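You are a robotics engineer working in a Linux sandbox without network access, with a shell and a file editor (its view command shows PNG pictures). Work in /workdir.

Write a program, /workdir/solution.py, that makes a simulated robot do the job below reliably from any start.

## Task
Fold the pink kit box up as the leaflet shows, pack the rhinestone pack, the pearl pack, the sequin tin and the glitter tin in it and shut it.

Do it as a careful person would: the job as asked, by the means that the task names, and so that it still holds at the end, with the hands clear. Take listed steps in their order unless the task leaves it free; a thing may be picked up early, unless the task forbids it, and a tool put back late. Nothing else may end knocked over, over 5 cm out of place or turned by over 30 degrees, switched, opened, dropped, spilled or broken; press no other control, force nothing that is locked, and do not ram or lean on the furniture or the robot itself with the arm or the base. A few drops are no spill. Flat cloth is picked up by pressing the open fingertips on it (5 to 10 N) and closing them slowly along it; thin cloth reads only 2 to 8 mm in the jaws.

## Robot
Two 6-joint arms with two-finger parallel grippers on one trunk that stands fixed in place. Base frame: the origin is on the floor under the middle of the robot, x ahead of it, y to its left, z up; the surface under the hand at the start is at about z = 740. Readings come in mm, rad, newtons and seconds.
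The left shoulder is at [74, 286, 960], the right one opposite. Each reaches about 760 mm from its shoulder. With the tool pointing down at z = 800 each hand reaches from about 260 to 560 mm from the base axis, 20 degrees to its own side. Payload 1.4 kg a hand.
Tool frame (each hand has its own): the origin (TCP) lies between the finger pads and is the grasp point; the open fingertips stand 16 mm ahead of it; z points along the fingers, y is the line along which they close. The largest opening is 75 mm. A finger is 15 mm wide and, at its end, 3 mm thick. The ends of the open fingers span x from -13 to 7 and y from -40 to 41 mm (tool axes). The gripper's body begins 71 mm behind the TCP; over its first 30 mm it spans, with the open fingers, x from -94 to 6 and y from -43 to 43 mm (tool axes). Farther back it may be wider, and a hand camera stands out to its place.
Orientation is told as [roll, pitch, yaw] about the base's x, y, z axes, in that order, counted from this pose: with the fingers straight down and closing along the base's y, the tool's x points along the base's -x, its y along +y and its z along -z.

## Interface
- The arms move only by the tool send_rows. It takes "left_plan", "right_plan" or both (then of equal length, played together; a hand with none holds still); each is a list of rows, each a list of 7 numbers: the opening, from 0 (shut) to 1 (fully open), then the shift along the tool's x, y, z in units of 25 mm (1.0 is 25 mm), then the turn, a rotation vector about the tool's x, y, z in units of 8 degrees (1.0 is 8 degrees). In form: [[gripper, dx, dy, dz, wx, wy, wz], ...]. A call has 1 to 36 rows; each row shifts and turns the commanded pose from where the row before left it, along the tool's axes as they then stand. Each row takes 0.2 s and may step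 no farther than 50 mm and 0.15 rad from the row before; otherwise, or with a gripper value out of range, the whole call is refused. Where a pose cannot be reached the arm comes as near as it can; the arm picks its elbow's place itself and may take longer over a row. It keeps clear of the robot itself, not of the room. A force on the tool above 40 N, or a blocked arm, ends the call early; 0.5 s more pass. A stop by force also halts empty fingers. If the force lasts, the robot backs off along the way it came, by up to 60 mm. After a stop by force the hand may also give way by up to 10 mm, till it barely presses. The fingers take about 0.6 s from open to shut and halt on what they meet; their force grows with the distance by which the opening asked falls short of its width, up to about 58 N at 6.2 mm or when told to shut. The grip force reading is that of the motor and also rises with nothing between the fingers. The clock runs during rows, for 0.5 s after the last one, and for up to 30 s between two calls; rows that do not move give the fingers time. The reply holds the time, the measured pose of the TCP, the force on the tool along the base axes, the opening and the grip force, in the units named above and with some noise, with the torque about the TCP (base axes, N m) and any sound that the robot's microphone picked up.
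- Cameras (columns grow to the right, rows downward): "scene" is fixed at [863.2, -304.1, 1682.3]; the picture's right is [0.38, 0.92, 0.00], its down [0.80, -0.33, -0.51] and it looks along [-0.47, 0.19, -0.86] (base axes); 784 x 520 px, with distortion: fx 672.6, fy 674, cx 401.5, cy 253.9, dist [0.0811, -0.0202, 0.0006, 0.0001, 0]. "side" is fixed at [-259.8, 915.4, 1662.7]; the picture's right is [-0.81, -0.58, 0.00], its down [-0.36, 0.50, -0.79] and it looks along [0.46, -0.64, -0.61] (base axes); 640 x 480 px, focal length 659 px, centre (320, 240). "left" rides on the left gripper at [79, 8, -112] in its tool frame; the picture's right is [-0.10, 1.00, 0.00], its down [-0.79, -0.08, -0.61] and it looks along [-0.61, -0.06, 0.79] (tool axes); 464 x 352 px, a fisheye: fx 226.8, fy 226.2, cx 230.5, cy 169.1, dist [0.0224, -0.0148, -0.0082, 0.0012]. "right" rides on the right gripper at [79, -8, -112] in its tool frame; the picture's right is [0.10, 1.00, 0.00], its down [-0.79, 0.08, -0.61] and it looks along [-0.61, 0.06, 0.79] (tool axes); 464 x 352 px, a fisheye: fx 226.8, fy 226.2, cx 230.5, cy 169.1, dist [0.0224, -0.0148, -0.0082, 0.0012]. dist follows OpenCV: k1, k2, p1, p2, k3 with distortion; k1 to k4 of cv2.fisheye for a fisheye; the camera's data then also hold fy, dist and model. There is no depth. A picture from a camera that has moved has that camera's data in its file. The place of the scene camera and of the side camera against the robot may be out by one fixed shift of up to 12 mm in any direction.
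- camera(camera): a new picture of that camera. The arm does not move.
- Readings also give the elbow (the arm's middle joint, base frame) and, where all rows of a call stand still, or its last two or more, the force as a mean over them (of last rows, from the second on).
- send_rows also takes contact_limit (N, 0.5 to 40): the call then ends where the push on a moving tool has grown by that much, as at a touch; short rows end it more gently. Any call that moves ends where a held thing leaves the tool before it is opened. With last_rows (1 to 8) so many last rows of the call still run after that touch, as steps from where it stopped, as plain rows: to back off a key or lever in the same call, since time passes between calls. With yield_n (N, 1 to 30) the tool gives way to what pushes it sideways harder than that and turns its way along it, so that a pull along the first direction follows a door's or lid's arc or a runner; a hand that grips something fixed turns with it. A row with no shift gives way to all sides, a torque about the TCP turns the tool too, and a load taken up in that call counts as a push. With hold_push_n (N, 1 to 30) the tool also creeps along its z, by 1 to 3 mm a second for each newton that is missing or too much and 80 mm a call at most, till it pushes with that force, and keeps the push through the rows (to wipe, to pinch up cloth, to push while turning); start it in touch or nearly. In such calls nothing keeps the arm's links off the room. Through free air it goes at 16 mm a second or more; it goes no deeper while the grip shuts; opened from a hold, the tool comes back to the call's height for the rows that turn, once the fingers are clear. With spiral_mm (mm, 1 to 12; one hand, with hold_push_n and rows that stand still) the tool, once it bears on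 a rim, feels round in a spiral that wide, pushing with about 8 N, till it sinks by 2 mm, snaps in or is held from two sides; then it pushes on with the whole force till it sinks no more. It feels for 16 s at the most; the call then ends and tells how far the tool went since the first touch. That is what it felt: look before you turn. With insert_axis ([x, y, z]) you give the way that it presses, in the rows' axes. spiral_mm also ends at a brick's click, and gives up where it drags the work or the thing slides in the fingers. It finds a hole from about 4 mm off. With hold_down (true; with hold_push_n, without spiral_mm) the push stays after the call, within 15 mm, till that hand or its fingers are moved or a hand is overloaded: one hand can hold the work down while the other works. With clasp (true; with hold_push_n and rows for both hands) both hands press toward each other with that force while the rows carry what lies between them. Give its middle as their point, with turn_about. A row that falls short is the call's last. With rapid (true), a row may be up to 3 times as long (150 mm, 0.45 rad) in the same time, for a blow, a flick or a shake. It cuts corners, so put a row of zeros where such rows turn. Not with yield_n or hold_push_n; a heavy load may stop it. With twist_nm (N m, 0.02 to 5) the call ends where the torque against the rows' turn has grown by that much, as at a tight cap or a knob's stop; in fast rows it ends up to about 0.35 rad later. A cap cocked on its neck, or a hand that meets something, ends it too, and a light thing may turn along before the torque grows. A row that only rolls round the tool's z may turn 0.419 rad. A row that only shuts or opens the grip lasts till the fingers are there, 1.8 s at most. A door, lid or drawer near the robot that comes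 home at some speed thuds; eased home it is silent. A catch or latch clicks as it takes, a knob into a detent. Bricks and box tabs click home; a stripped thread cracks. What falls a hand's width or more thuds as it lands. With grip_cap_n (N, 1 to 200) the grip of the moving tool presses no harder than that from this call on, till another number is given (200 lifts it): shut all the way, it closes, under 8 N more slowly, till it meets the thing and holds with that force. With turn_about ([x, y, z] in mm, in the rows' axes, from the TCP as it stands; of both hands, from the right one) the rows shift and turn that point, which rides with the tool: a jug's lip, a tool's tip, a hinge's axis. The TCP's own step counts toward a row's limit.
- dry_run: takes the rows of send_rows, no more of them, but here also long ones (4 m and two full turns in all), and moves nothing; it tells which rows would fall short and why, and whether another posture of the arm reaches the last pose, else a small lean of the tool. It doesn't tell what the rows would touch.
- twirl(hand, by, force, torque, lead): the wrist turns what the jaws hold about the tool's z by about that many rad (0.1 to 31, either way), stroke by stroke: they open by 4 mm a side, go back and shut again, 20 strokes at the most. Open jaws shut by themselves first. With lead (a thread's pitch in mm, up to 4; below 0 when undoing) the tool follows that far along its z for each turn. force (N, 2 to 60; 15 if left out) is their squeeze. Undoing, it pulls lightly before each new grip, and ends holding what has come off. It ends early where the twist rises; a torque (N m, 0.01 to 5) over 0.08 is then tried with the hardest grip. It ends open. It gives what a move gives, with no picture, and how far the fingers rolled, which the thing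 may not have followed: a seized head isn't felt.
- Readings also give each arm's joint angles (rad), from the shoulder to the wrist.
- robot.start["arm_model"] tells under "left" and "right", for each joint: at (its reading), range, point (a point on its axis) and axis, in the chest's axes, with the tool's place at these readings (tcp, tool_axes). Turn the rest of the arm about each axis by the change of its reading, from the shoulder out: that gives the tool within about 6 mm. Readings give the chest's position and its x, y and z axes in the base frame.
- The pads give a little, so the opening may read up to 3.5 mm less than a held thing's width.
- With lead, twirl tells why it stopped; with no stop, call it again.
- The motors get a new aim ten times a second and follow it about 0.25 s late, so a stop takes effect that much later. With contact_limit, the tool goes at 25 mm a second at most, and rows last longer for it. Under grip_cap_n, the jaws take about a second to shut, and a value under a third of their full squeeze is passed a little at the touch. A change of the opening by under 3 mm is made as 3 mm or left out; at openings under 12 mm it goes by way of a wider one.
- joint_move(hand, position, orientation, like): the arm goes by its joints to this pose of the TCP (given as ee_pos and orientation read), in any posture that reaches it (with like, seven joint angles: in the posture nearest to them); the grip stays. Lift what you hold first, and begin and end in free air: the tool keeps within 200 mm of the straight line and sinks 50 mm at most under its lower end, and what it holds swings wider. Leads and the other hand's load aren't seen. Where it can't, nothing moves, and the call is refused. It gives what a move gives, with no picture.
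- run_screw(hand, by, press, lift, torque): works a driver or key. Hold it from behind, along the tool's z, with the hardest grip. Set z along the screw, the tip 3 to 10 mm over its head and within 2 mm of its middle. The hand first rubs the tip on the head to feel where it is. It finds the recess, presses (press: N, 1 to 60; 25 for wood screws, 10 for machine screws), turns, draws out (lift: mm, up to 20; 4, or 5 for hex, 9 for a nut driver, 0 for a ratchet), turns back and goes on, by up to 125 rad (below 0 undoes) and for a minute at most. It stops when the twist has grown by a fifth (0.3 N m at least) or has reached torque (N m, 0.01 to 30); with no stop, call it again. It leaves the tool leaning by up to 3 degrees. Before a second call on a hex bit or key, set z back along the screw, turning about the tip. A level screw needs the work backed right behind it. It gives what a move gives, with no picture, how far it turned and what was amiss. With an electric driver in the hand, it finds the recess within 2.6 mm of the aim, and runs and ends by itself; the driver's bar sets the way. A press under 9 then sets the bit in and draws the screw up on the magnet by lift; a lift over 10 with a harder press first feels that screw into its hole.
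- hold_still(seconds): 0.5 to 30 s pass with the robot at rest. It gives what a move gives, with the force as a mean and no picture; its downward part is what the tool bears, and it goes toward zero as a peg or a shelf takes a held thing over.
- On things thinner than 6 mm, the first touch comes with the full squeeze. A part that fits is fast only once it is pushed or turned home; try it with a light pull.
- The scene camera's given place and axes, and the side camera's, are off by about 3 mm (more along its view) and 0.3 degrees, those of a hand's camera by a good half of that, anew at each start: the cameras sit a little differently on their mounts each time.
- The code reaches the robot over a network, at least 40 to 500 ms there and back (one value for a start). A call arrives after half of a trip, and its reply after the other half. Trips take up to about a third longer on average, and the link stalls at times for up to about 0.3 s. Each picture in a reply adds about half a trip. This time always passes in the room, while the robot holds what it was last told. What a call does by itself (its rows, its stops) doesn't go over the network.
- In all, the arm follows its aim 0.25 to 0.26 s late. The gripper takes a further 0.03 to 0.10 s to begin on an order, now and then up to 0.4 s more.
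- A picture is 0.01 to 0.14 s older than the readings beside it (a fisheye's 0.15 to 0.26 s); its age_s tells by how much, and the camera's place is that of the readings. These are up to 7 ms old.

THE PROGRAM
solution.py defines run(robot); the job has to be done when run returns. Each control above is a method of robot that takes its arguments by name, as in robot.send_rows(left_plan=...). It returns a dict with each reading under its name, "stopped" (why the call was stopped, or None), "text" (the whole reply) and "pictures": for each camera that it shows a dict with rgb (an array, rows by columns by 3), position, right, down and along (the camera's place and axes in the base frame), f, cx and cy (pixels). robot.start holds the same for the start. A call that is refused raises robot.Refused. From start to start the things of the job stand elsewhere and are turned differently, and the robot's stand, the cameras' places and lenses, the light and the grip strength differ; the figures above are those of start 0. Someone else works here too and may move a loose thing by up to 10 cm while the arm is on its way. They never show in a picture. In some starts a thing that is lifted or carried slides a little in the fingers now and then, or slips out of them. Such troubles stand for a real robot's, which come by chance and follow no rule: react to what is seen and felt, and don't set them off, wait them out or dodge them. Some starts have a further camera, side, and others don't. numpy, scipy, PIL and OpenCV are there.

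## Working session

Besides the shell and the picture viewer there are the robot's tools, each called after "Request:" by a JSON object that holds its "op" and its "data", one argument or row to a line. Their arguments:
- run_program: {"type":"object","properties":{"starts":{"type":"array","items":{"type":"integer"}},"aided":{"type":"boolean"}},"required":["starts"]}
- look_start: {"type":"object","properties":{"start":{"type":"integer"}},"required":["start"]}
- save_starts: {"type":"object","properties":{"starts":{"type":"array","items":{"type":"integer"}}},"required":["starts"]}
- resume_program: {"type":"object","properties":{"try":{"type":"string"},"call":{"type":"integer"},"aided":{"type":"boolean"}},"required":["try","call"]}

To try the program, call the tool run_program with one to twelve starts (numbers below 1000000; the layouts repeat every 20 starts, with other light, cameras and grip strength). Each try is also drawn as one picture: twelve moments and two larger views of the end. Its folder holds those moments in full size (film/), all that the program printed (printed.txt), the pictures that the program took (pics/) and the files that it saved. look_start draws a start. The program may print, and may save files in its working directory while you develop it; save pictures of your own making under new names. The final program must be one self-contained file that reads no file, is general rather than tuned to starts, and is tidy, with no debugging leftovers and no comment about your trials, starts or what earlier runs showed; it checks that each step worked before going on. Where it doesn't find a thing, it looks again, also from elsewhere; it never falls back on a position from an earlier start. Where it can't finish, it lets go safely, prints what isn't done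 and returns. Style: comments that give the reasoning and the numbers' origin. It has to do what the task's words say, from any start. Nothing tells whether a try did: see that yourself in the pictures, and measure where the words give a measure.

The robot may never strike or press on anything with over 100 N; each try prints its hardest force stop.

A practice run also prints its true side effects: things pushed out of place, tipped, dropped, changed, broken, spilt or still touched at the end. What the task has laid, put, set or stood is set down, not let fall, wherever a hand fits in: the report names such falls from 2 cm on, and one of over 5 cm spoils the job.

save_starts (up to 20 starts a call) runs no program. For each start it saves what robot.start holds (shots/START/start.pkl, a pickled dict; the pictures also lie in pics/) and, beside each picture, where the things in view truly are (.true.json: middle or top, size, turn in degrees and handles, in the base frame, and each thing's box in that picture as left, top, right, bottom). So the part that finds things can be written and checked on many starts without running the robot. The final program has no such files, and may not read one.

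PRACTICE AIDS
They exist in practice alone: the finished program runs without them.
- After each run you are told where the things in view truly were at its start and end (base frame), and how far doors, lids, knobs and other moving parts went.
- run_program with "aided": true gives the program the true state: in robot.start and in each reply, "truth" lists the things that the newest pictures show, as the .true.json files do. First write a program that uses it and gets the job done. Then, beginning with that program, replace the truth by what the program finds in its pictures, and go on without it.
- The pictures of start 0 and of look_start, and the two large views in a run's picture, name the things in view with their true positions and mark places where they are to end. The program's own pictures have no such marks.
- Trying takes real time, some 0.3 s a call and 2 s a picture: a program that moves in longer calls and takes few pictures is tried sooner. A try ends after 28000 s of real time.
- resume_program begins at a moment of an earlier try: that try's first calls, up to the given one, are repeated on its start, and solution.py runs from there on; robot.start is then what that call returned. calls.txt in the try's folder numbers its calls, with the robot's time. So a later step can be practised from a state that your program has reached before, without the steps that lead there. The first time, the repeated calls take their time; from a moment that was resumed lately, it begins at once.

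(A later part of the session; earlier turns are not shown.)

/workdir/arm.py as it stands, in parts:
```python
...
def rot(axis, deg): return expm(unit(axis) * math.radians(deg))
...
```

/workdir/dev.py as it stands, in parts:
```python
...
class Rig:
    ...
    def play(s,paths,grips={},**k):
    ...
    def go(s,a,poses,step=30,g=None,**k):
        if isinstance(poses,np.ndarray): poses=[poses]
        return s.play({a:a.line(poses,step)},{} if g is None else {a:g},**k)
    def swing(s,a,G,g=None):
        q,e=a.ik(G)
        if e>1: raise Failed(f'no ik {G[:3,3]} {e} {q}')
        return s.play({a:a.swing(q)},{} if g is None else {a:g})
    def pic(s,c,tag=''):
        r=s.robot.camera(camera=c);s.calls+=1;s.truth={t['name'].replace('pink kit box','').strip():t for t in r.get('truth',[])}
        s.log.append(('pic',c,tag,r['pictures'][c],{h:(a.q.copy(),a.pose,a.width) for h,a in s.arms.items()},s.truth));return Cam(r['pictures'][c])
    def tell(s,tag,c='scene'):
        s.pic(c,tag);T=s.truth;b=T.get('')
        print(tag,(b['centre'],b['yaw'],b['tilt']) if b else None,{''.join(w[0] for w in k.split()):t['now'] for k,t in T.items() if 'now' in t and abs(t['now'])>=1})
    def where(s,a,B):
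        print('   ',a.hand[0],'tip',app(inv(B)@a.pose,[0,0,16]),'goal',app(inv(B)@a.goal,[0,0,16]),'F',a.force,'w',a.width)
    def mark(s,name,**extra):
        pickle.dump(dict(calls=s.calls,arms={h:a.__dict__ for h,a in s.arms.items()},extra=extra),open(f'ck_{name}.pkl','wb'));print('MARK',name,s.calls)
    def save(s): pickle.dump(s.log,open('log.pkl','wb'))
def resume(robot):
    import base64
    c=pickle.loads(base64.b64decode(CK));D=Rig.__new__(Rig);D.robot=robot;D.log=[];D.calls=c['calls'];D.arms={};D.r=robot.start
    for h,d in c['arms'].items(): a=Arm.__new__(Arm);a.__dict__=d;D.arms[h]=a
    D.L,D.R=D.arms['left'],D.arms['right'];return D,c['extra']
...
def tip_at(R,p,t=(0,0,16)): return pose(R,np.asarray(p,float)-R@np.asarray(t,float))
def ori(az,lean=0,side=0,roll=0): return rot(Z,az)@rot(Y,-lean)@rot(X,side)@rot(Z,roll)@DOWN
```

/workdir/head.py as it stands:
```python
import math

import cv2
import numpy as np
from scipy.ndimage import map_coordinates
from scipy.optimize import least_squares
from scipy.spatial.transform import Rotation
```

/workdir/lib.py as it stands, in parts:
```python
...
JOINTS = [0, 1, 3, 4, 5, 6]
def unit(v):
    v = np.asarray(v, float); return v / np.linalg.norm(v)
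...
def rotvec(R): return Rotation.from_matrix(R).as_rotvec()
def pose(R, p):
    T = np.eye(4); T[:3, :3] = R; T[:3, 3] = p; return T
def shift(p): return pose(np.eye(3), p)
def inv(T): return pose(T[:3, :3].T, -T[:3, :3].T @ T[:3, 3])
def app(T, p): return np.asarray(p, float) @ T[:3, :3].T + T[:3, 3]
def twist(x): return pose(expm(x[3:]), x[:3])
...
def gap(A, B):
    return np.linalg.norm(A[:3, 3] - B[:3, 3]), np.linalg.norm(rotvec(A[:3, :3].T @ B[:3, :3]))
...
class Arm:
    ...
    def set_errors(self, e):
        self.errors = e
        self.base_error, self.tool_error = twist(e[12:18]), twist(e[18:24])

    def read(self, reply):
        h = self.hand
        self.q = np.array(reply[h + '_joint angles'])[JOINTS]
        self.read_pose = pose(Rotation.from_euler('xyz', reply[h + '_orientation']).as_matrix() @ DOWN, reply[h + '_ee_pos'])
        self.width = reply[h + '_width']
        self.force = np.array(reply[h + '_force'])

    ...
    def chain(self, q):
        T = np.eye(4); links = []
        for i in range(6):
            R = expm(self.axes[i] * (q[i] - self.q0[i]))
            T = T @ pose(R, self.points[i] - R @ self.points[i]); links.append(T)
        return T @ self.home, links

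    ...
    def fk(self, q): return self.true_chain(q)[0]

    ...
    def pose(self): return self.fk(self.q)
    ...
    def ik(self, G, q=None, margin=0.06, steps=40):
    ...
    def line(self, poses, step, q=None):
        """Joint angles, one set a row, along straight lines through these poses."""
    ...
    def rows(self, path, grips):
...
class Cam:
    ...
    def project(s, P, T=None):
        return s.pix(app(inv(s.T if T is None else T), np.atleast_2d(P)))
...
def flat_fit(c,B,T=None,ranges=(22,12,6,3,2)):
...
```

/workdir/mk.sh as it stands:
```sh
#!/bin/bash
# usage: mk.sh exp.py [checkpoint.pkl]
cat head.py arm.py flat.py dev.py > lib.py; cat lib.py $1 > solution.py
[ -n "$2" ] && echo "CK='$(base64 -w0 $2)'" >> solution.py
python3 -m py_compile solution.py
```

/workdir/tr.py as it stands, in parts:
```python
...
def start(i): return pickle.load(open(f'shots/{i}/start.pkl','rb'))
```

```bash
cd /workdir; python3 -c "
from lib import *
L=pickle.load(open('runs/006_start10/log.pkl','rb'))
P=[x for x in L if x[0]=='pic' and x[2]=='grip'];out=[]
for x,pl in zip(P,['y','y','y','x','x']):
    c=Cam(x[3]);q,T,w=x[4]['right'];a=Arm.__new__(Arm);a.__dict__=pickle.load(open('runs/006_start10/ck_cal.pkl','rb'))['arms']['left']
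    Tc=a.fk(x[4]['left'][0])@inv(a.chain(x[4]['left'][0])[0])@c.T;cp=app(inv(T),Tc[:3,3]);print(cp,w)
    A,Zz=np.meshgrid(np.arange(-110,30,1/2.5) if pl=='y' else np.arange(-70,70,1/2.5),np.arange(-120,30,1/2.5))
    Pp=np.column_stack([A.ravel(),np.full(A.size,np.sign(cp[1])*w/2),Zz.ravel()]) if pl=='y' else np.column_stack([np.full(A.size,6 if cp[0]>0 else -13),A.ravel(),Zz.ravel()])
    px=c.project(app(T,Pp),Tc).astype('f4');im=cv2.remap(c.rgb,px[:,0].reshape(A.shape),px[:,1].reshape(A.shape),cv2.INTER_CUBIC)
    im=(255*(im/255)**.6).astype('u1')
    for k in range(0,im.shape[1],25):
        for j in range(0,im.shape[0],25): cv2.circle(im,(k,j),1,(255,255,0),-1)
    cv2.circle(im,(int(-A[0,0]*2.5),300),3,(255,0,0),-1);out.append(im)
cv2.imwrite('v/a.png',np.hstack(out)[...,::-1])
"
```

```text
[-185.   176.7  -82.3] 75.0
[-186.5  176.1  -82.5] 0.0
[-186.7  176.1  -83. ] 0.0
[-186.7  176.1  -83. ] 0.0
[-187.3  175.2  -83.2] 75.0
```

View /workdir/v/a.png

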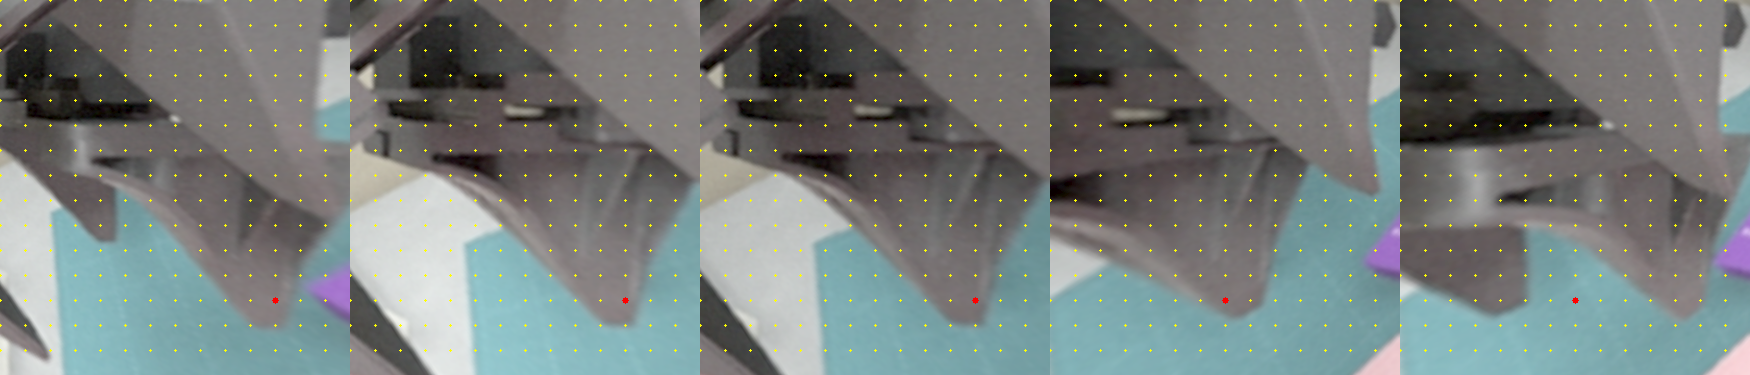

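```bash
cd /workdir
cat > e5.py <<'E'
def arc(B,R,hinge,axis,r0,angs,dr=0,t=(0,0,16)):
    return [B@tip_at(R,np.array(hinge)+rot(axis,a)@np.array(r0),t) for a in angs]
def run(robot):
    D,E=resume(robot);L,R=D.L,D.R;B=E['B']
    try:
        Rr=ori(75,30)
        D.swing(R,B@tip_at(Rr,[10,-40,40]),1);D.go(R,B@tip_at(Rr,[10,-40,10]),10);D.where(R,B)
        for z in(4,0,-4,-8,-14): D.go(R,B@tip_at(Rr,[10,-40,z]),4);D.where(R,B)
        Rl=rot(Y,-35)@ori(-90)
        D.swing(L,B@tip_at(Rl,[-150,20,50]),0);D.go(L,B@tip_at(Rl,[-146,20,12]),10);D.where(L,B)
        for z in(4,0,-4): D.go(L,B@tip_at(Rl,[-146,20,z]),4);D.where(L,B)
        D.pic('left')
        for u in(-138,-132,-126): D.go(L,B@tip_at(Rl,[u,20,-3]),3);D.where(L,B)
        D.tell('pushed','left')
        for p in([-126,20,5],[-122,20,14],[-112,20,24],[-100,20,32],[-85,20,35]):
            D.go(L,B@tip_at(Rl,p),3);D.where(L,B);D.tell('lift','left')
        D.go(L,B@tip_at(Rl,[-140,20,50]),5);D.tell('free','left');D.tell('free')
    finally: D.save()
E
./mk.sh e5.py runs/006_start10/ck_cal.pkl
```

```text
(no output)
```

Request:
{"op": "resume_program", "data": {
  "try": "runs/006_start10",
  "call": 71,
  "aided": true
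}}

```text
start 10: the program ran to its end; ended at 140 s after 30 calls; force stops 0; side effects: kit box is still touched; picture: runs/007_start10/film.png
truly, at the start (base frame, mm): pink kit box middle [385.0, 65.0, 750.0], turned -1.0 degrees; rhinestone pack middle [365.0, -179.0, 758.0], turned 112.0 degrees; pink kit box inside top [385.0, 67.0, 752.0], turned -1.0 degrees; pearl pack middle [265.0, -118.0, 758.0], turned -83.0 degrees; sequin tin middle [279.0, -210.0, 758.0], turned -78.0 degrees; glitter tin middle [260.0, -299.0, 758.0], turned 15.0 degrees; pink kit box left side middle [277.0, 67.0, 750.0], turned to -0.0 degrees (shut 90.0, open 0.0); pink kit box left front ear middle [275.0, -46.0, 750.0], turned to -0.0 degrees (shut 90.0, open 0.0); pink kit box front wall middle [383.0, -48.0, 750.0], turned to -0.0 degrees (shut 90.0, open 0.0); teal project board middle [385.0, 67.0, 744.0], turned -91.0 degrees; pink kit box wall top middle [383.0, -78.0, 750.0], turned to -0.0 degrees (shut 90.0, open 0.0); pink kit box left back ear middle [278.0, 179.0, 750.0], turned to 0.0 degrees (shut 90.0, open 0.0); pink kit box inner wall middle [382.0, -107.0, 750.0], turned to -0.0 degrees (shut 90.0, open 0.0); pink kit box back wall middle [386.0, 179.0, 750.0], turned to -0.0 degrees (shut 90.0, open 0.0); pink kit box right side middle [493.0, 64.0, 750.0], turned to -0.0 degrees (shut 90.0, open 0.0); pink kit box right front ear middle [491.0, -49.0, 750.0], turned to -0.0 degrees (shut 90.0, open 0.0)
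truly, at the end (base frame, mm): pink kit box middle [385.0, 66.0, 750.0], turned -1.0 degrees; rhinestone pack middle [365.0, -179.0, 758.0], turned 112.0 degrees; pink kit box inside top [385.0, 68.0, 752.0], turned -1.0 degrees; pearl pack middle [265.0, -118.0, 758.0], turned -83.0 degrees; sequin tin middle [279.0, -210.0, 758.0], turned -78.0 degrees; glitter tin middle [260.0, -299.0, 758.0], turned 15.0 degrees; teal project board middle [385.0, 67.0, 744.0], turned -91.0 degrees; pink kit box front wall middle [384.0, -47.0, 750.0], turned to 0.0 degrees (shut 90.0, open 0.0); pink kit box wall top middle [383.0, -77.0, 750.0], turned to -0.0 degrees (shut 90.0, open 0.0); pink kit box left back ear middle [279.0, 180.0, 750.0], turned to 0.0 degrees (shut 90.0, open 0.0); pink kit box right side middle [493.0, 64.0, 750.0], turned to 0.0 degrees (shut 90.0, open 0.0); pink kit box right front ear middle [492.0, -48.0, 750.0], turned to 0.0 degrees (shut 90.0, open 0.0); pink kit box left side middle [277.0, 67.0, 750.0], turned to 0.0 degrees (shut 90.0, open 0.0); pink kit box inner wall middle [383.0, -107.0, 751.0], turned to -0.0 degrees (shut 90.0, open 0.0); pink kit box left front ear middle [276.0, -45.0, 750.0], turned to 0.0 degrees (shut 90.0, open 0.0); pink kit box back wall middle [387.0, 179.0, 750.0], turned to 0.0 degrees (shut 90.0, open 0.0)
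truly, parts that move: pink kit box left side turns from 90 (shut) to 0 (open) degrees: -0 at the start, -0 to -0 on the way, 0 at the end; pink kit box left front ear turns from 90 (shut) to 0 (open) degrees: -0 at the start, -0 to -0 on the way, 0 at the end; pink kit box front wall turns from 90 (shut) to 0 (open) degrees: -0 at the start, -0 to -0 on the way, 0 at the end; pink kit box wall top turns from 90 (shut) to 0 (open) degrees: -0 at the start, -0 to -0 on the way, -0 at the end; pink kit box left back ear turns from 90 (shut) to 0 (open) degrees: 0 at the start, 0 to 0 on the way, 0 at the end; pink kit box inner wall turns from 90 (shut) to 0 (open) degrees: -0 at the start, -0 to -0 on the way, -0 at the end; pink kit box back wall turns from 90 (shut) to 0 (open) degrees: -0 at the start, -0 to -0 on the way, 0 at the end; pink kit box right side turns from 90 (shut) to 0 (open) degrees: -0 at the start, -0 to -0 on the way, 0 at the end
w 1: the arm would meet the other arm; short by 3.0 mm and 0.052 rad)')]
    l tip [-79.2  93.9  91.4] goal [-79.2  93.9  91.4] F [-0.6  0.   1.1] w 0.0
STOP None [('left hand out of reach, approached as far as the arm can', 'row 3 (row 3: the arm would meet the other arm; short by 4.0 mm and 0.017 rad)')]
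    l tip [-79.2  93.9  91.4] goal [-79.2  93.9  91.4] F [-0.5  0.2  0.5] w 0.0
STOP None [('left hand out of reach, approached as far as the arm can', 'row 1 (row 1: the arm would meet the other arm; short by 4.0 mm and 0.035 rad)')]
    l tip [-79.2  93.9  91.4] goal [-79.2  93.9  91.4] F [ 0.  -0.3  1. ] w 0.0
STOP None [('left hand out of reach, approached as far as the arm can', 'row 1 (row 1: the arm would meet the other arm; short by 4.0 mm and 0.035 rad)')]
    l tip [-79.2  93.9  91.4] goal [-79.2  93.9  91.4] F [ 0.7 -0.1  0.9] w 0.0
pushed ([385.0, 66.0, 750.0], -1.0, 0) {}
STOP None [('left hand out of reach, approached as far as the arm can', 'row 1 (row 1: the arm would meet the other arm; short by 3.0 mm and 0.052 rad)')]
    l tip [-79.2  93.9  91.4] goal [-79.2  93.9  91.4] F [1.2 0.5 1.6] w 0.0
lift ([385.0, 66.0, 750.0], -1.0, 0) {}
STOP None [('left hand out of reach, approached as far as the arm can', 'row 3 (row 3: the arm would meet the other arm; short by 3.0 mm and 0.035 rad)')]
    l tip [-78.9  94.2  91.5] goal [-78.9  94.2  91.5] F [0.1 0.7 0.6] w 0.0
lift ([385.0, 66.0, 750.0], -1.0, 0) {}
STOP None [('left hand out of reach, approached as far as the arm can', 'row 1 (row 1: the arm would meet the other arm; short by 3.0 mm and 0.052 rad)')]
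    l tip [-78.9  94.2  91.5] goal [-78.9  94.2  91.5] F [ 0.1 -1.1  1. ] w 0.0
lift ([385.0, 66.0, 750.0], -1.0, 0) {}
STOP None [('left hand out of reach, approached as far as the arm can', 'row 1 (row 1: the arm would meet the other arm; short by 4.0 mm and 0.052 rad)')]
    l tip [-79.   94.3  91.2] goal [-79.   94.3  91.2] F [0.1 0.2 1.2] w 0.0
lift ([385.0, 66.0, 750.0], -1.0, 0) {}
STOP None [('left hand out of reach, approached as far as the arm can', 'row 1 (row 1: the arm would meet the other arm; short by 5.0 mm and 0.052 rad)')]
    l tip [-79.   94.3  91.2] goal [-79.   94.3  91.2] F [ 0.1 -0.1  0.6] w 0.0
lift ([385.0, 66.0, 750.0], -1.0, 0) {}
STOP None [('left hand out of reach, approached as far as the arm can', 'row 1 (row 1: the arm would meet the other arm; short by 3.0 mm and 0.07 rad)')]
free ([385.0, 66.0, 750.0], -1.0, 0) {}
free ([385.0, 66.0, 750.0], -1.0, 0) {}
```

```bash
cd /workdir; head -8 runs/007_start10/printed.txt | cut -c1-170; python3 -c "
import cv2,glob,numpy as np
f=sorted(glob.glob('runs/007_start10/film/*'))[-1];print(cv2.imread(f).shape,cv2.imread('runs/007_start10/film.png').shape)
a=cv2.imread(sorted(glob.glob('runs/007_start10/pics/*scene.png'))[-1]);cv2.imwrite('v/a.png',a)"
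```

```text
    r tip [  6.8 -40.4   5.7] goal [ 10. -40.  10.] F [ 0.  -0.5  1.2] w 75.0
    r tip [  6.7 -40.6   4.4] goal [ 10. -40.   4.] F [-0.8 -2.   4.6] w 74.8
    r tip [  6.6 -40.7   3.4] goal [ 10. -40.   0.] F [-1.  -1.6  6.3] w 74.8
    r tip [  6.6 -40.8   2.5] goal [ 10. -40.  -4.] F [-2.2 -3.3  9.7] w 74.8
    r tip [  6.  -40.2   1.9] goal [ 10. -40.  -8.] F [-2.7 -3.2 12.2] w 74.8
    r tip [  6.6 -40.7   1.3] goal [ 10. -40. -14.] F [-4.  -5.1 14.2] w 74.8
STOP None [('left hand out of reach, approached as far as the arm can', 'row 7 (row 7: the arm would meet the other arm; short by 10.0 mm and 0.087 rad)')]
STOP None [('left hand out of reach, approached as far as the arm can', 'row 1 (row 1: the arm would meet the other arm; short by 9.0 mm and 0.105 rad)')]
(400, 640, 3) (1000, 1280, 3)
```

View /workdir/v/a.png

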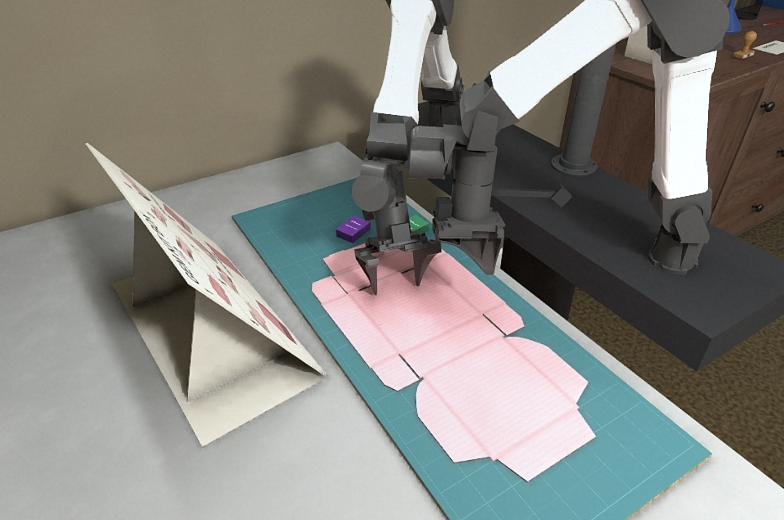

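```bash
cd /workdir; cat > e6.py <<'E'
import re
def run(robot):
    D,E=resume(robot);L,R=D.L,D.R;B=E['B'];rng=np.random.default_rng(3);data=[]
    eL,eR=L.errors,R.errors;L.set_errors(np.zeros(24));R.set_errors(np.zeros(24))
    def rnd(a,lo,hi):
        while 1:
            p=rng.uniform(lo,hi);d=p-a.points[0];az=math.degrees(math.atan2(d[1],d[0]))
            G=pose(ori(az,rng.uniform(-15,60),rng.uniform(-45,45),rng.uniform(-110,110)),p);q,e=a.ik(G,margin=.15)
            if e<.5: return G,q
    try:
      for a,o in((L,R),(R,L)):
        sg=1 if a is L else -1
        for k in range(8):
            D.swing(a,pose(ori(sg*30),[290,sg*430,950]),k%2)
            G,q=rnd(o,[300,-50,860],[480,50,900]);D.play({o:o.swing(q)},{o:k//2%2});o.read(D.r)
            for j in range(22):
                mode=j%11==10
                G1,q1=rnd(a,G[:3,3]-[100,60,40],G[:3,3]+[100,60,60]) if not mode else rnd(a,[200,sg*100-100,770],[260,sg*100+100,830])
                G0,q0=G1,q1;G0=shift([0,sg*250,0] if not mode else [150,0,50])@G1;q0,e=a.ik(G0,q1,margin=.1)
                if e>.5: continue
                try: path=[a.q_cmd+(q0-a.q_cmd)*t for t in np.linspace(0,1,9)[1:]]+a.line([G1],10,q0)[:27]
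                except Failed: continue
                T=a.command;rows=[]
                for q in path:
                    N=a.chain(q)[0];d=inv(T)@N;T=N;rows.append([float(v) for v in np.r_[a.grip,d[:3,3]/25,np.degrees(rotvec(d[:3,:3]))/8]])
                t=robot.dry_run(**{a.hand+'_plan':rows})['text'];data.append((a.hand,path,a.grip,o.q.copy(),o.q_cmd.copy(),o.grip,t))
        D.swing(o,pose(ori(-sg*30),[290,-sg*430,950]))
    finally: pickle.dump(data,open('dry.pkl','wb'))
E
./mk.sh e6.py runs/006_start10/ck_cal.pkl
```

```text
(no output)
```

Request:
{"op": "resume_program", "data": {
  "try": "runs/006_start10",
  "call": 71
}}

```text
start 10: the program ran to its end; ended at 262 s after 308 calls; force stops 0; side effects: none; picture: runs/008_start10/film.png
truly, at the start (base frame, mm): pink kit box middle [385.0, 65.0, 750.0], turned -1.0 degrees; rhinestone pack middle [365.0, -179.0, 758.0], turned 112.0 degrees; pink kit box inside top [385.0, 67.0, 752.0], turned -1.0 degrees; pearl pack middle [265.0, -118.0, 758.0], turned -83.0 degrees; sequin tin middle [279.0, -210.0, 758.0], turned -78.0 degrees; glitter tin middle [260.0, -299.0, 758.0], turned 15.0 degrees; pink kit box left side middle [277.0, 67.0, 750.0], turned to -0.0 degrees (shut 90.0, open 0.0); pink kit box left front ear middle [275.0, -46.0, 750.0], turned to -0.0 degrees (shut 90.0, open 0.0); pink kit box front wall middle [383.0, -48.0, 750.0], turned to -0.0 degrees (shut 90.0, open 0.0); teal project board middle [385.0, 67.0, 744.0], turned -91.0 degrees; pink kit box wall top middle [383.0, -78.0, 750.0], turned to -0.0 degrees (shut 90.0, open 0.0); pink kit box left back ear middle [278.0, 179.0, 750.0], turned to 0.0 degrees (shut 90.0, open 0.0);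 pink kit box inner wall middle [382.0, -107.0, 750.0], turned to -0.0 degrees (shut 90.0, open 0.0); pink kit box back wall middle [386.0, 179.0, 750.0], turned to -0.0 degrees (shut 90.0, open 0.0); pink kit box right side middle [493.0, 64.0, 750.0], turned to -0.0 degrees (shut 90.0, open 0.0); pink kit box right front ear middle [491.0, -49.0, 750.0], turned to -0.0 degrees (shut 90.0, open 0.0)
truly, at the end (base frame, mm): pink kit box middle [385.0, 65.0, 750.0], turned -1.0 degrees; rhinestone pack middle [365.0, -179.0, 758.0], turned 112.0 degrees; pink kit box inside top [385.0, 67.0, 752.0], turned -1.0 degrees; pearl pack middle [265.0, -118.0, 758.0], turned -83.0 degrees; sequin tin middle [279.0, -210.0, 758.0], turned -78.0 degrees; glitter tin middle [260.0, -299.0, 758.0], turned 15.0 degrees; pink kit box lid flap middle [390.0, 390.0, 750.0], turned to 0.0 degrees (shut 90.0, open 0.0); pink kit box left lid wing middle [290.0, 291.0, 750.0], turned to 0.0 degrees (shut 90.0, open 0.0); pink kit box lid middle [388.0, 287.0, 750.0], turned to 0.0 degrees (shut 90.0, open 0.0); pink kit box right lid wing middle [486.0, 289.0, 750.0], turned to 0.0 degrees (shut 90.0, open 0.0); pink kit box left back ear middle [278.0, 179.0, 750.0], turned to 0.0 degrees (shut 90.0, open 0.0); pink t-shirt middle [437.0, 640.0, 762.0], its own corners (two of the hem, then the upper outer ends) [[386.0, 617.0, 743.0], [441.0, 646.0, 742.0], [469.0, 578.0, 741.0], [393.0, 755.0, 741.0]], the middle of its top edge [482.0, 675.0, 742.0], 22% lying open; pink kit box back wall middle [386.0, 179.0, 750.0], turned to -0.0 degrees (shut 90.0, open 0.0); pink kit box inner wall middle [382.0, -107.0, 750.0], turned to -0.0 degrees (shut 90.0, open 0.0); pink kit box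 right back ear middle [494.0, 176.0, 750.0], turned to 0.0 degrees (shut 90.0, open 0.0); pink kit box wall top middle [383.0, -78.0, 750.0], turned to -0.0 degrees (shut 90.0, open 0.0)
truly, parts that move: pink kit box left side turns from 90 (shut) to 0 (open) degrees: -0 at the start, -0 to -0 on the way, -0 at the end; pink kit box left front ear turns from 90 (shut) to 0 (open) degrees: -0 at the start, -0 to -0 on the way, -0 at the end; pink kit box front wall turns from 90 (shut) to 0 (open) degrees: -0 at the start, -0 to -0 on the way, -0 at the end; pink kit box wall top turns from 90 (shut) to 0 (open) degrees: -0 at the start, -0 to -0 on the way, -0 at the end; pink kit box left back ear turns from 90 (shut) to 0 (open) degrees: 0 at the start, 0 to 0 on the way, 0 at the end; pink kit box inner wall turns from 90 (shut) to 0 (open) degrees: -0 at the start, -0 to -0 on the way, -0 at the end; pink kit box back wall turns from 90 (shut) to 0 (open) degrees: -0 at the start, -0 to -0 on the way, -0 at the end; pink kit box right side turns from 90 (shut) to 0 (open) degrees: -0 at the start, -0 to -0 on the way, -0 at the end
```

```bash
cd /workdir; python3 -c "
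import pickle,re,collections
d=pickle.load(open('runs/008_start10/dry.pkl','rb'));print(len(d))
print(collections.Counter(re.sub(r'[\d.]+','N',re.sub(r'^.*?\(','',x[-1]))[:70] for x in d).most_common(12))
for x in d[:4]:print(x[-1])
"
```

```text
274
[('row N: the arm would meet the other arm; short by N mm and N rad; no c', 134), ('every row is in reach', 119), ('row N: the arm would meet the other arm; short by N mm and N rad; anot', 14), ("row N: the arm would meet the robot's body; short by N mm and N rad; n", 5), ("row N: the arm would meet the robot's body; short by N mm and N rad; a", 2)]
left hand would fall short: row 31, 32, 33 (row 31: the arm would meet the other arm; short by 11.0 mm and 0.0 rad; no clear posture reaches the last pose from here; it does with the tool turned by [-0.209, 0.052, -0.157] rad about the base axes)
left hand would fall short: row 27, 28, 29, 30, 31, 32, 33 (row 27: the arm would meet the other arm; short by 6.0 mm and 0.0 rad; no clear posture reaches the last pose from here; it does with the tool turned by [0.175, 0.297, -0.384] rad about the base axes)
every row is in reach
left hand would fall short: row 27, 28, 29, 30, 31, 32, 33 (row 27: the arm would meet the other arm; short by 6.0 mm and 0.0 rad; no clear posture reaches the last pose from here; it does with the tool turned by [-0.017, 0.262, -0.454] rad about the base axes)
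```

```bash
cd /workdir; cat > a4.py <<'E'
from lib import *; from tr import *
import re
st=start(10);A={h:Arm(st,h) for h in('left','right')}
def frames(a,q):
    T,links=a.chain(q);P=[app(L,p) for L,p in zip(links,a.points)];Ax=[L[:3,:3]@x for L,x in zip(links,a.axes)]
    def fr(o,x,y): return pose(np.column_stack([x,y,np.cross(x,y)]),o)
    r=Ax[4]*np.sign(Ax[4]@(P[4]-P[3]))
    return np.array([fr(P[1],unit(P[2]-P[1]),Ax[1]),fr(P[2],unit(P[3]-P[2]),Ax[2]),fr(P[3],r,Ax[3]),fr(P[4],r,np.cross(-T[:3,2],r)),T])
# link, x, y, z, r, mirror, moves with jaw
S=np.array([[0,130,0,0,35,0,0],[0,200,0,0,35,0,0],[0,264,0,0,45,0,0],[1,40,0,40,40,0,0],[1,90,0,38,30,0,0],[1,140,0,25,30,0,0],[1,195,0,12,30,0,0],[1,251,0,0,42,0,0],
[2,45,0,-20,30,0,0],[2,60,0,-73,35,0,0],[2,30,0,-73,35,0,0],[3,-40,0,0,35,0,0],[3,-40,0,-40,35,0,0],[4,-42,0,-110,36,0,0],[4,-74,23,-82,22,1,0],[4,-14,23,-82,22,1,0],
[4,79,0,-112,15,0,0],[4,45,0,-120,8,0,0],[4,-3,2,8,8,1,1],[4,-8,6,-15,13,1,1],[4,-12,12,-45,18,1,1],[4,-45,10,-48,16,1,1],[4,-78,8,-60,14,1,1]],float)
def pts(F,g,S):
    M=S[S[:,5]>0];P=np.vstack([S[:,1:4],M[:,1:4]*[1,-1,1]]);T=np.vstack([S,M]);sg=np.r_[np.ones(len(S)),-np.ones(len(M))]
    P=P[None]+np.outer(g*37.5,T[:,6]*sg)[...,None]*[0,1,0];Fl=F[:,T[:,0].astype(int)]
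    return np.einsum('nkij,nkj->nki',Fl[...,:3,:3],P)+Fl[...,:3,3],T[:,4]
d=pickle.load(open('runs/008_start10/dry.pkl','rb'));rows=[]
for h,path,g,qo,qoc,go,t in d:
    a=A[h];o=A['left' if h=='right' else 'right'];m=re.search(r'\(row (\d+)',t);k=int(m.group(1))-1 if m else len(path)
    if 'body' in t:
        T=a.chain(path[k])[0];p,r=pts(frames(a,path[k])[None],np.array([g]),S);i=np.argsort(p[0,:,0]-r)[3:];i=[j for j in i if p[0,j,2]<960][:2];print('body',k,[(j,p[0,j].round(),r[j]) for j in i]);continue
    if k<9: continue
    Fo=frames(o,qo)
    if k<len(path): rows.append((frames(a,path[k]),g,Fo,go,-1))
    for j in sorted({k-1,k-3,k-6}): rows.append((frames(a,path[j]),g,Fo,go,1))
F1,g1,F2,g2,y=[np.array(x) for x in zip(*rows)]
def dist(S):
    p,r=pts(F1,g1,S);q,_=pts(F2,g2,S);return (np.linalg.norm(p[:,:,None]-q[:,None],axis=3)-r[:,None]-r).reshape(len(p),-1).min(1)
def rep(S):
    e=dist(S);print('hit',np.percentile(e[y<0],[0,10,50,90,100]),'free',np.percentile(e[y>0],[0,2,10,50]))
rep(S)
def mk(x):
    T=S.copy();x=x.reshape(-1,4).copy();x[S[:,5]==0,1]=0;T[:,1:5]+=x;return T
r=least_squares(lambda x:np.r_[np.maximum(0,-dist(mk(x))*y+1),x*.12],np.zeros(len(S)*4),max_nfev=30);rep(mk(r.x));print(mk(r.x).round().astype(int).tolist())
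E
python3 a4.py
```

```text
body 20 [(np.int64(16), array([176., 117., 869.]), np.float64(15.0)), (np.int64(17), array([192., 143., 886.]), np.float64(8.0))]
body 21 [(np.int64(11), array([180.,  62., 943.]), np.float64(35.0)), (np.int64(23), array([178.,  52., 851.]), np.float64(22.0))]
body 17 [(np.int64(16), array([185.,  -2., 846.]), np.float64(15.0)), (np.int64(11), array([225.,  64., 956.]), np.float64(35.0))]
body 22 [(np.int64(16), array([137., 159., 873.]), np.float64(15.0)), (np.int64(17), array([170., 169., 880.]), np.float64(8.0))]
body 7 [(np.int64(16), array([ 123., -233.,  952.]), np.float64(15.0)), (np.int64(20), array([ 209., -164.,  924.]), np.float64(18.0))]
body 4 [(np.int64(25), array([ 260., -261.,  960.]), np.float64(8.0))]
body 6 [(np.int64(16), array([ 152., -295.,  956.]), np.float64(15.0)), (np.int64(17), array([ 177., -318.,  957.]), np.float64(8.0))]
hit [-36.  -25.4  -7.4   4.7  15.1] free [-41.1 -29.3 -19.5  12. ]
hit [-17.7 -10.2  -2.6   2.5   9.4] free [-8.9 -1.9  1.3 20. ]
[[0, 130, 0, 0, 35, 0, 0], [0, 200, 0, 0, 35, 0, 0], [0, 264, 0, 0, 45, 0, 0], [1, 40, 0, 40, 40, 0, 0], [1, 90, 0, 38, 30, 0, 0], [1, 139, 0, 22, 35, 0, 0], [1, 195, 0, 12, 31, 0, 0], [1, 255, 0, -2, 49, 0, 0], [2, 39, 0, -26, 27, 0, 0], [2, 70, 0, -79, 32, 0, 0], [2, 19, 0, -79, 29, 0, 0], [3, -40, 0, 1, 32, 0, 0], [3, -45, 0, -28, 25, 0, 0], [4, -55, 0, -108, 9, 0, 0], [4, -85, 36, -85, 5, 1, 0], [4, -15, 17, -94, 5, 1, 0], [4, 81, 0, -115, 7, 0, 0], [4, 39, 0, -123, 6, 0, 0], [4, -10, 0, 8, 0, 1, 1], [4, -7, 5, -9, 5, 1, 1], [4, -17, 19, -60, 5, 1, 1], [4, -52, 12, -45, 5, 1, 1], [4, -88, 14, -58, 6, 1, 1]]
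```

```bash
cd /workdir; cat > a5.py <<'E'
exec(open('a4.py').read().split("d=pickle.load")[0])
L=pickle.load(open('runs/007_start10/log.pkl','rb'));x=[x for x in L if x[0]=='pic'][-1];c=Cam(x[3]);ck=pickle.load(open('runs/006_start10/ck_cal.pkl','rb'))
B=ck['extra']['B'];f=flat_fit(c,B,ranges=(8,4,2));print(f['T'][:3,3]-c.T[:3,3],f['res']);out=[]
for mode in(0,1):
    im=cv2.resize(c.rgb,None,fx=2,fy=2,interpolation=cv2.INTER_CUBIC)
    for h in('left','right'):
        a=Arm.__new__(Arm);a.__dict__=ck['arms'][h];q=x[4][h][0];e=a.errors
        if mode==0: F=frames(a,q)
        else: F=a.base_error@frames(a,q+e[:6]+e[6:12]*(q-a.q0))
        p,r=pts(F[None],np.array([x[4][h][2]/75]),S);p=np.vstack([p[0],F[0,:3,3]]);r=np.r_[r,35]
        for pp,rr,px in zip(p,r,c.project(p,f['T'])): cv2.circle(im,tuple((px*2+.5).astype(int)),int(2*rr*c.f[0]/np.linalg.norm(pp-c.T[:3,3])),(255,255,0) if h=='left' else (0,255,255),1)
        print(h,np.degrees(e[:6]),e[12:15])
    out.append(im[:640,660:1480])
cv2.imwrite('v/a.png',np.hstack(out)[...,::-1])
E
python3 a5.py
```

```text
[ 6.3 13.8  0.8] 0.16848263668183108
left [ 0.4  0.3  0.3  1.3  0.6 -2.1] [18.9  0.7 -1.9]
right [ 0.2  2.6  1.9  7.9 -2.4 -0.6] [60.  -7.1 -6.6]
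left [ 0.4  0.3  0.3  1.3  0.6 -2.1] [18.9  0.7 -1.9]
right [ 0.2  2.6  1.9  7.9 -2.4 -0.6] [60.  -7.1 -6.6]
```

View /workdir/v/a.png

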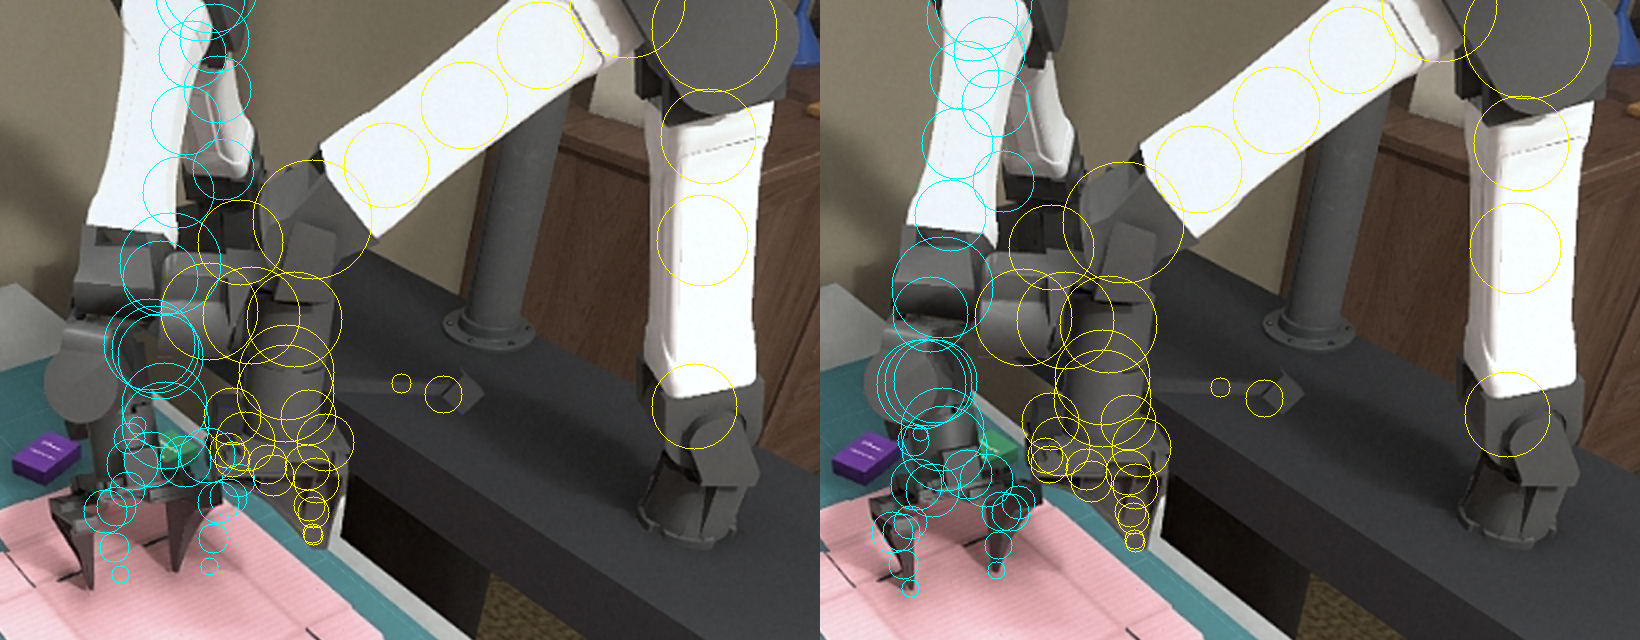

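```bash
cd /workdir; cat > a6.py <<'E'
from lib import *; from tr import *
np.set_printoptions(precision=2)
S={}
for run in('004','005','006'):
    L=pickle.load(open(f'runs/{run}_start10/log.pkl','rb'));B=pose(rot(Z,-1),[385,65,750.5]);way={}
    for x in L:
        if x[0]=='move': way.update({h:v[3] for h,v in x[1].items()})
        if x[0]=='pic' and x[2]=='cal':
            h=x[1];a=Arm(start(10),h);c=Cam(x[3]);q=x[4][h][0];m=inv(a.chain(q)[0])@c.T
            a.set_errors(pickle.load(open('runs/006_start10/ck_cal.pkl','rb'))['arms'][h]['errors'])
            f=flat_fit(c,B,a.fk(q)@m)
            if f and f['res']<.35 and f['n']>80 and gap(f['T'],a.fk(q)@m)[0]<15: S.setdefault((10,h),[]).append((q,m,f,way[h]))
L=pickle.load(open('runs/003_start19/log.pkl','rb'));B=pose(rot(Z,-.1),[422,192.6,750.5]);a=Arm(start(19),'left');pq=None
for tag,aa,r in L[45:]:
    if tag=='pic' and aa[0]=='left':
        c=Cam(r['pictures']['left']);q=np.array(aa[1]['left_joint angles'])[JOINTS];f=flat_fit(c,B)
        if f and f['res']<.35 and pq is not None: S.setdefault((19,'left'),[]).append((q,inv(a.chain(q)[0])@c.T,f,np.sign(q-pq)))
        pq=q
# linearise: information matrix of each shot in tool-frame twist
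out={}
for k,v in S.items():
    o=[]
    for q,m,f,w in v:
        T=f['T']@inv(m);g=lambda x:((f['cam'].project(f['P'],T@twist(x)@m)-f['px'])*f['nn']).sum(1)
        e=g(np.zeros(6));ok=np.abs(e)<1;Jm=np.column_stack([(g(d)-e)/d.max() for d in np.eye(6)*[.1,.1,.1,.001,.001,.001]])[ok]
        o.append((q,T,np.linalg.cholesky(Jm.T@Jm/len(Jm)).T,w))
    out[k]=o;print(k,len(o))
pickle.dump(out,open('caldata.pkl','wb'))
a=Arm(start(10),'right');print('start q',a.q)
for q,T,W,w in out[10,'right'][:22]:
    M=a.chain(q)[0];print(q,M[:3,3].round(),(T[:3,3]-M[:3,3]).round(1),np.degrees(rotvec(T[:3,:3]@M[:3,:3].T)).round(1))
E
python3 a6.py
```

```text
(10, 'right') 35
(10, 'left') 27
(19, 'left') 42
start q [0.18 0.09 1.8  1.23 1.56 0.18]
[ 0.68  0.51  2.1  -0.24  1.27 -0.88] [418.   9. 814.] [  9.5 -31.5 -32.9] [-5.4  8.8  2.4]
[ 0.46  0.36  1.94  0.05  1.27 -0.1 ] [462. -51. 892.] [  2.5 -20.6 -34.1] [-3.4  9.4  2.7]
[ 1.03  0.44  2.08 -0.24  1.53 -0.21] [308. 108. 846.] [ 18.5 -38.  -37.2] [-8.4  6.3  2.5]
[0.78 0.96 0.97 0.87 1.6  0.45] [426.  83. 839.] [  1.4 -38.6 -18.1] [-6.4  9.2  2.1]
[ 0.94  1.11  0.65  1.21  1.84 -0.06] [398.  77. 850.] [ 10.8 -44.2 -11.2] [-7.2  8.6  1.4]
[1.07 0.81 1.26 0.34 1.23 0.87] [262. 251. 894.] [ 21.2 -41.9 -32.1] [-8.6  6.1  1.7]
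[0.86 0.47 1.75 0.68 1.85 1.07] [332.   5. 853.] [  4.6 -36.4 -15.1] [-6.8  8.6  2. ]
[ 0.98  0.54  1.78  0.4   1.86 -0.13] [345.  28. 834.] [ 14.1 -42.5 -19.3] [-8.1  8.1  1.9]
[ 1.26  0.87  1.26  0.14  1.61 -0.78] [284. 286. 877.] [ 29.7 -41.7 -45.6] [-10.3   4.4   2. ]
[ 0.68  0.51  2.1  -0.24  1.27 -0.88] [418.   9. 814.] [  9.5 -31.5 -32.9] [-5.4  8.8  2.4]
[ 0.46  0.36  1.94  0.05  1.28 -0.1 ] [464. -51. 893.] [  2.6 -20.6 -34. ] [-3.4  9.4  2.7]
[ 1.03  0.43  2.09 -0.24  1.53 -0.21] [308. 108. 846.] [ 18.6 -38.3 -37.4] [-8.4  6.3  2.6]
[0.79 0.96 1.   0.85 1.6  0.46] [420.  84. 833.] [  1.3 -39.6 -18.6] [-6.4  9.2  2.1]
[ 0.94  1.11  0.64  1.21  1.84 -0.05] [398.  79. 852.] [ 10.1 -44.8 -11.7] [-7.3  8.6  1.4]
[1.07 0.82 1.25 0.35 1.22 0.85] [263. 251. 893.] [ 21.  -42.2 -31.5] [-8.5  6.2  1.7]
[0.86 0.48 1.73 0.7  1.85 1.07] [333.   5. 853.] [  4.4 -35.1 -14.2] [-6.3  8.7  2.3]
[ 0.97  0.55  1.77  0.41  1.84 -0.14] [345.  28. 832.] [ 13.9 -42.3 -18.9] [-7.9  8.2  1.9]
[ 1.25  0.87  1.24  0.14  1.59 -0.78] [288. 287. 881.] [ 29.  -40.9 -46.2] [-10.3   4.3   2. ]
[0.68 0.66 1.57 0.08 1.25 0.84] [442. 114. 895.] [  6.9 -27.6 -33.2] [-5.9  7.9  2.3]
[1.02 0.63 1.39 0.74 1.84 0.68] [324. 101. 884.] [ 12.9 -43.7 -21.1] [-8.2  7.6  1.8]
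[ 0.66  0.66  1.63  0.18  1.57 -0.05] [473.  15. 835.] [  5.  -30.3 -28.7] [-5.4  9.   2.6]
[ 0.79  1.04  0.9   0.65  1.33 -0.24] [451. 140. 838.] [  6.9 -39.2 -26.4] [-6.4  8.4  2. ]
```

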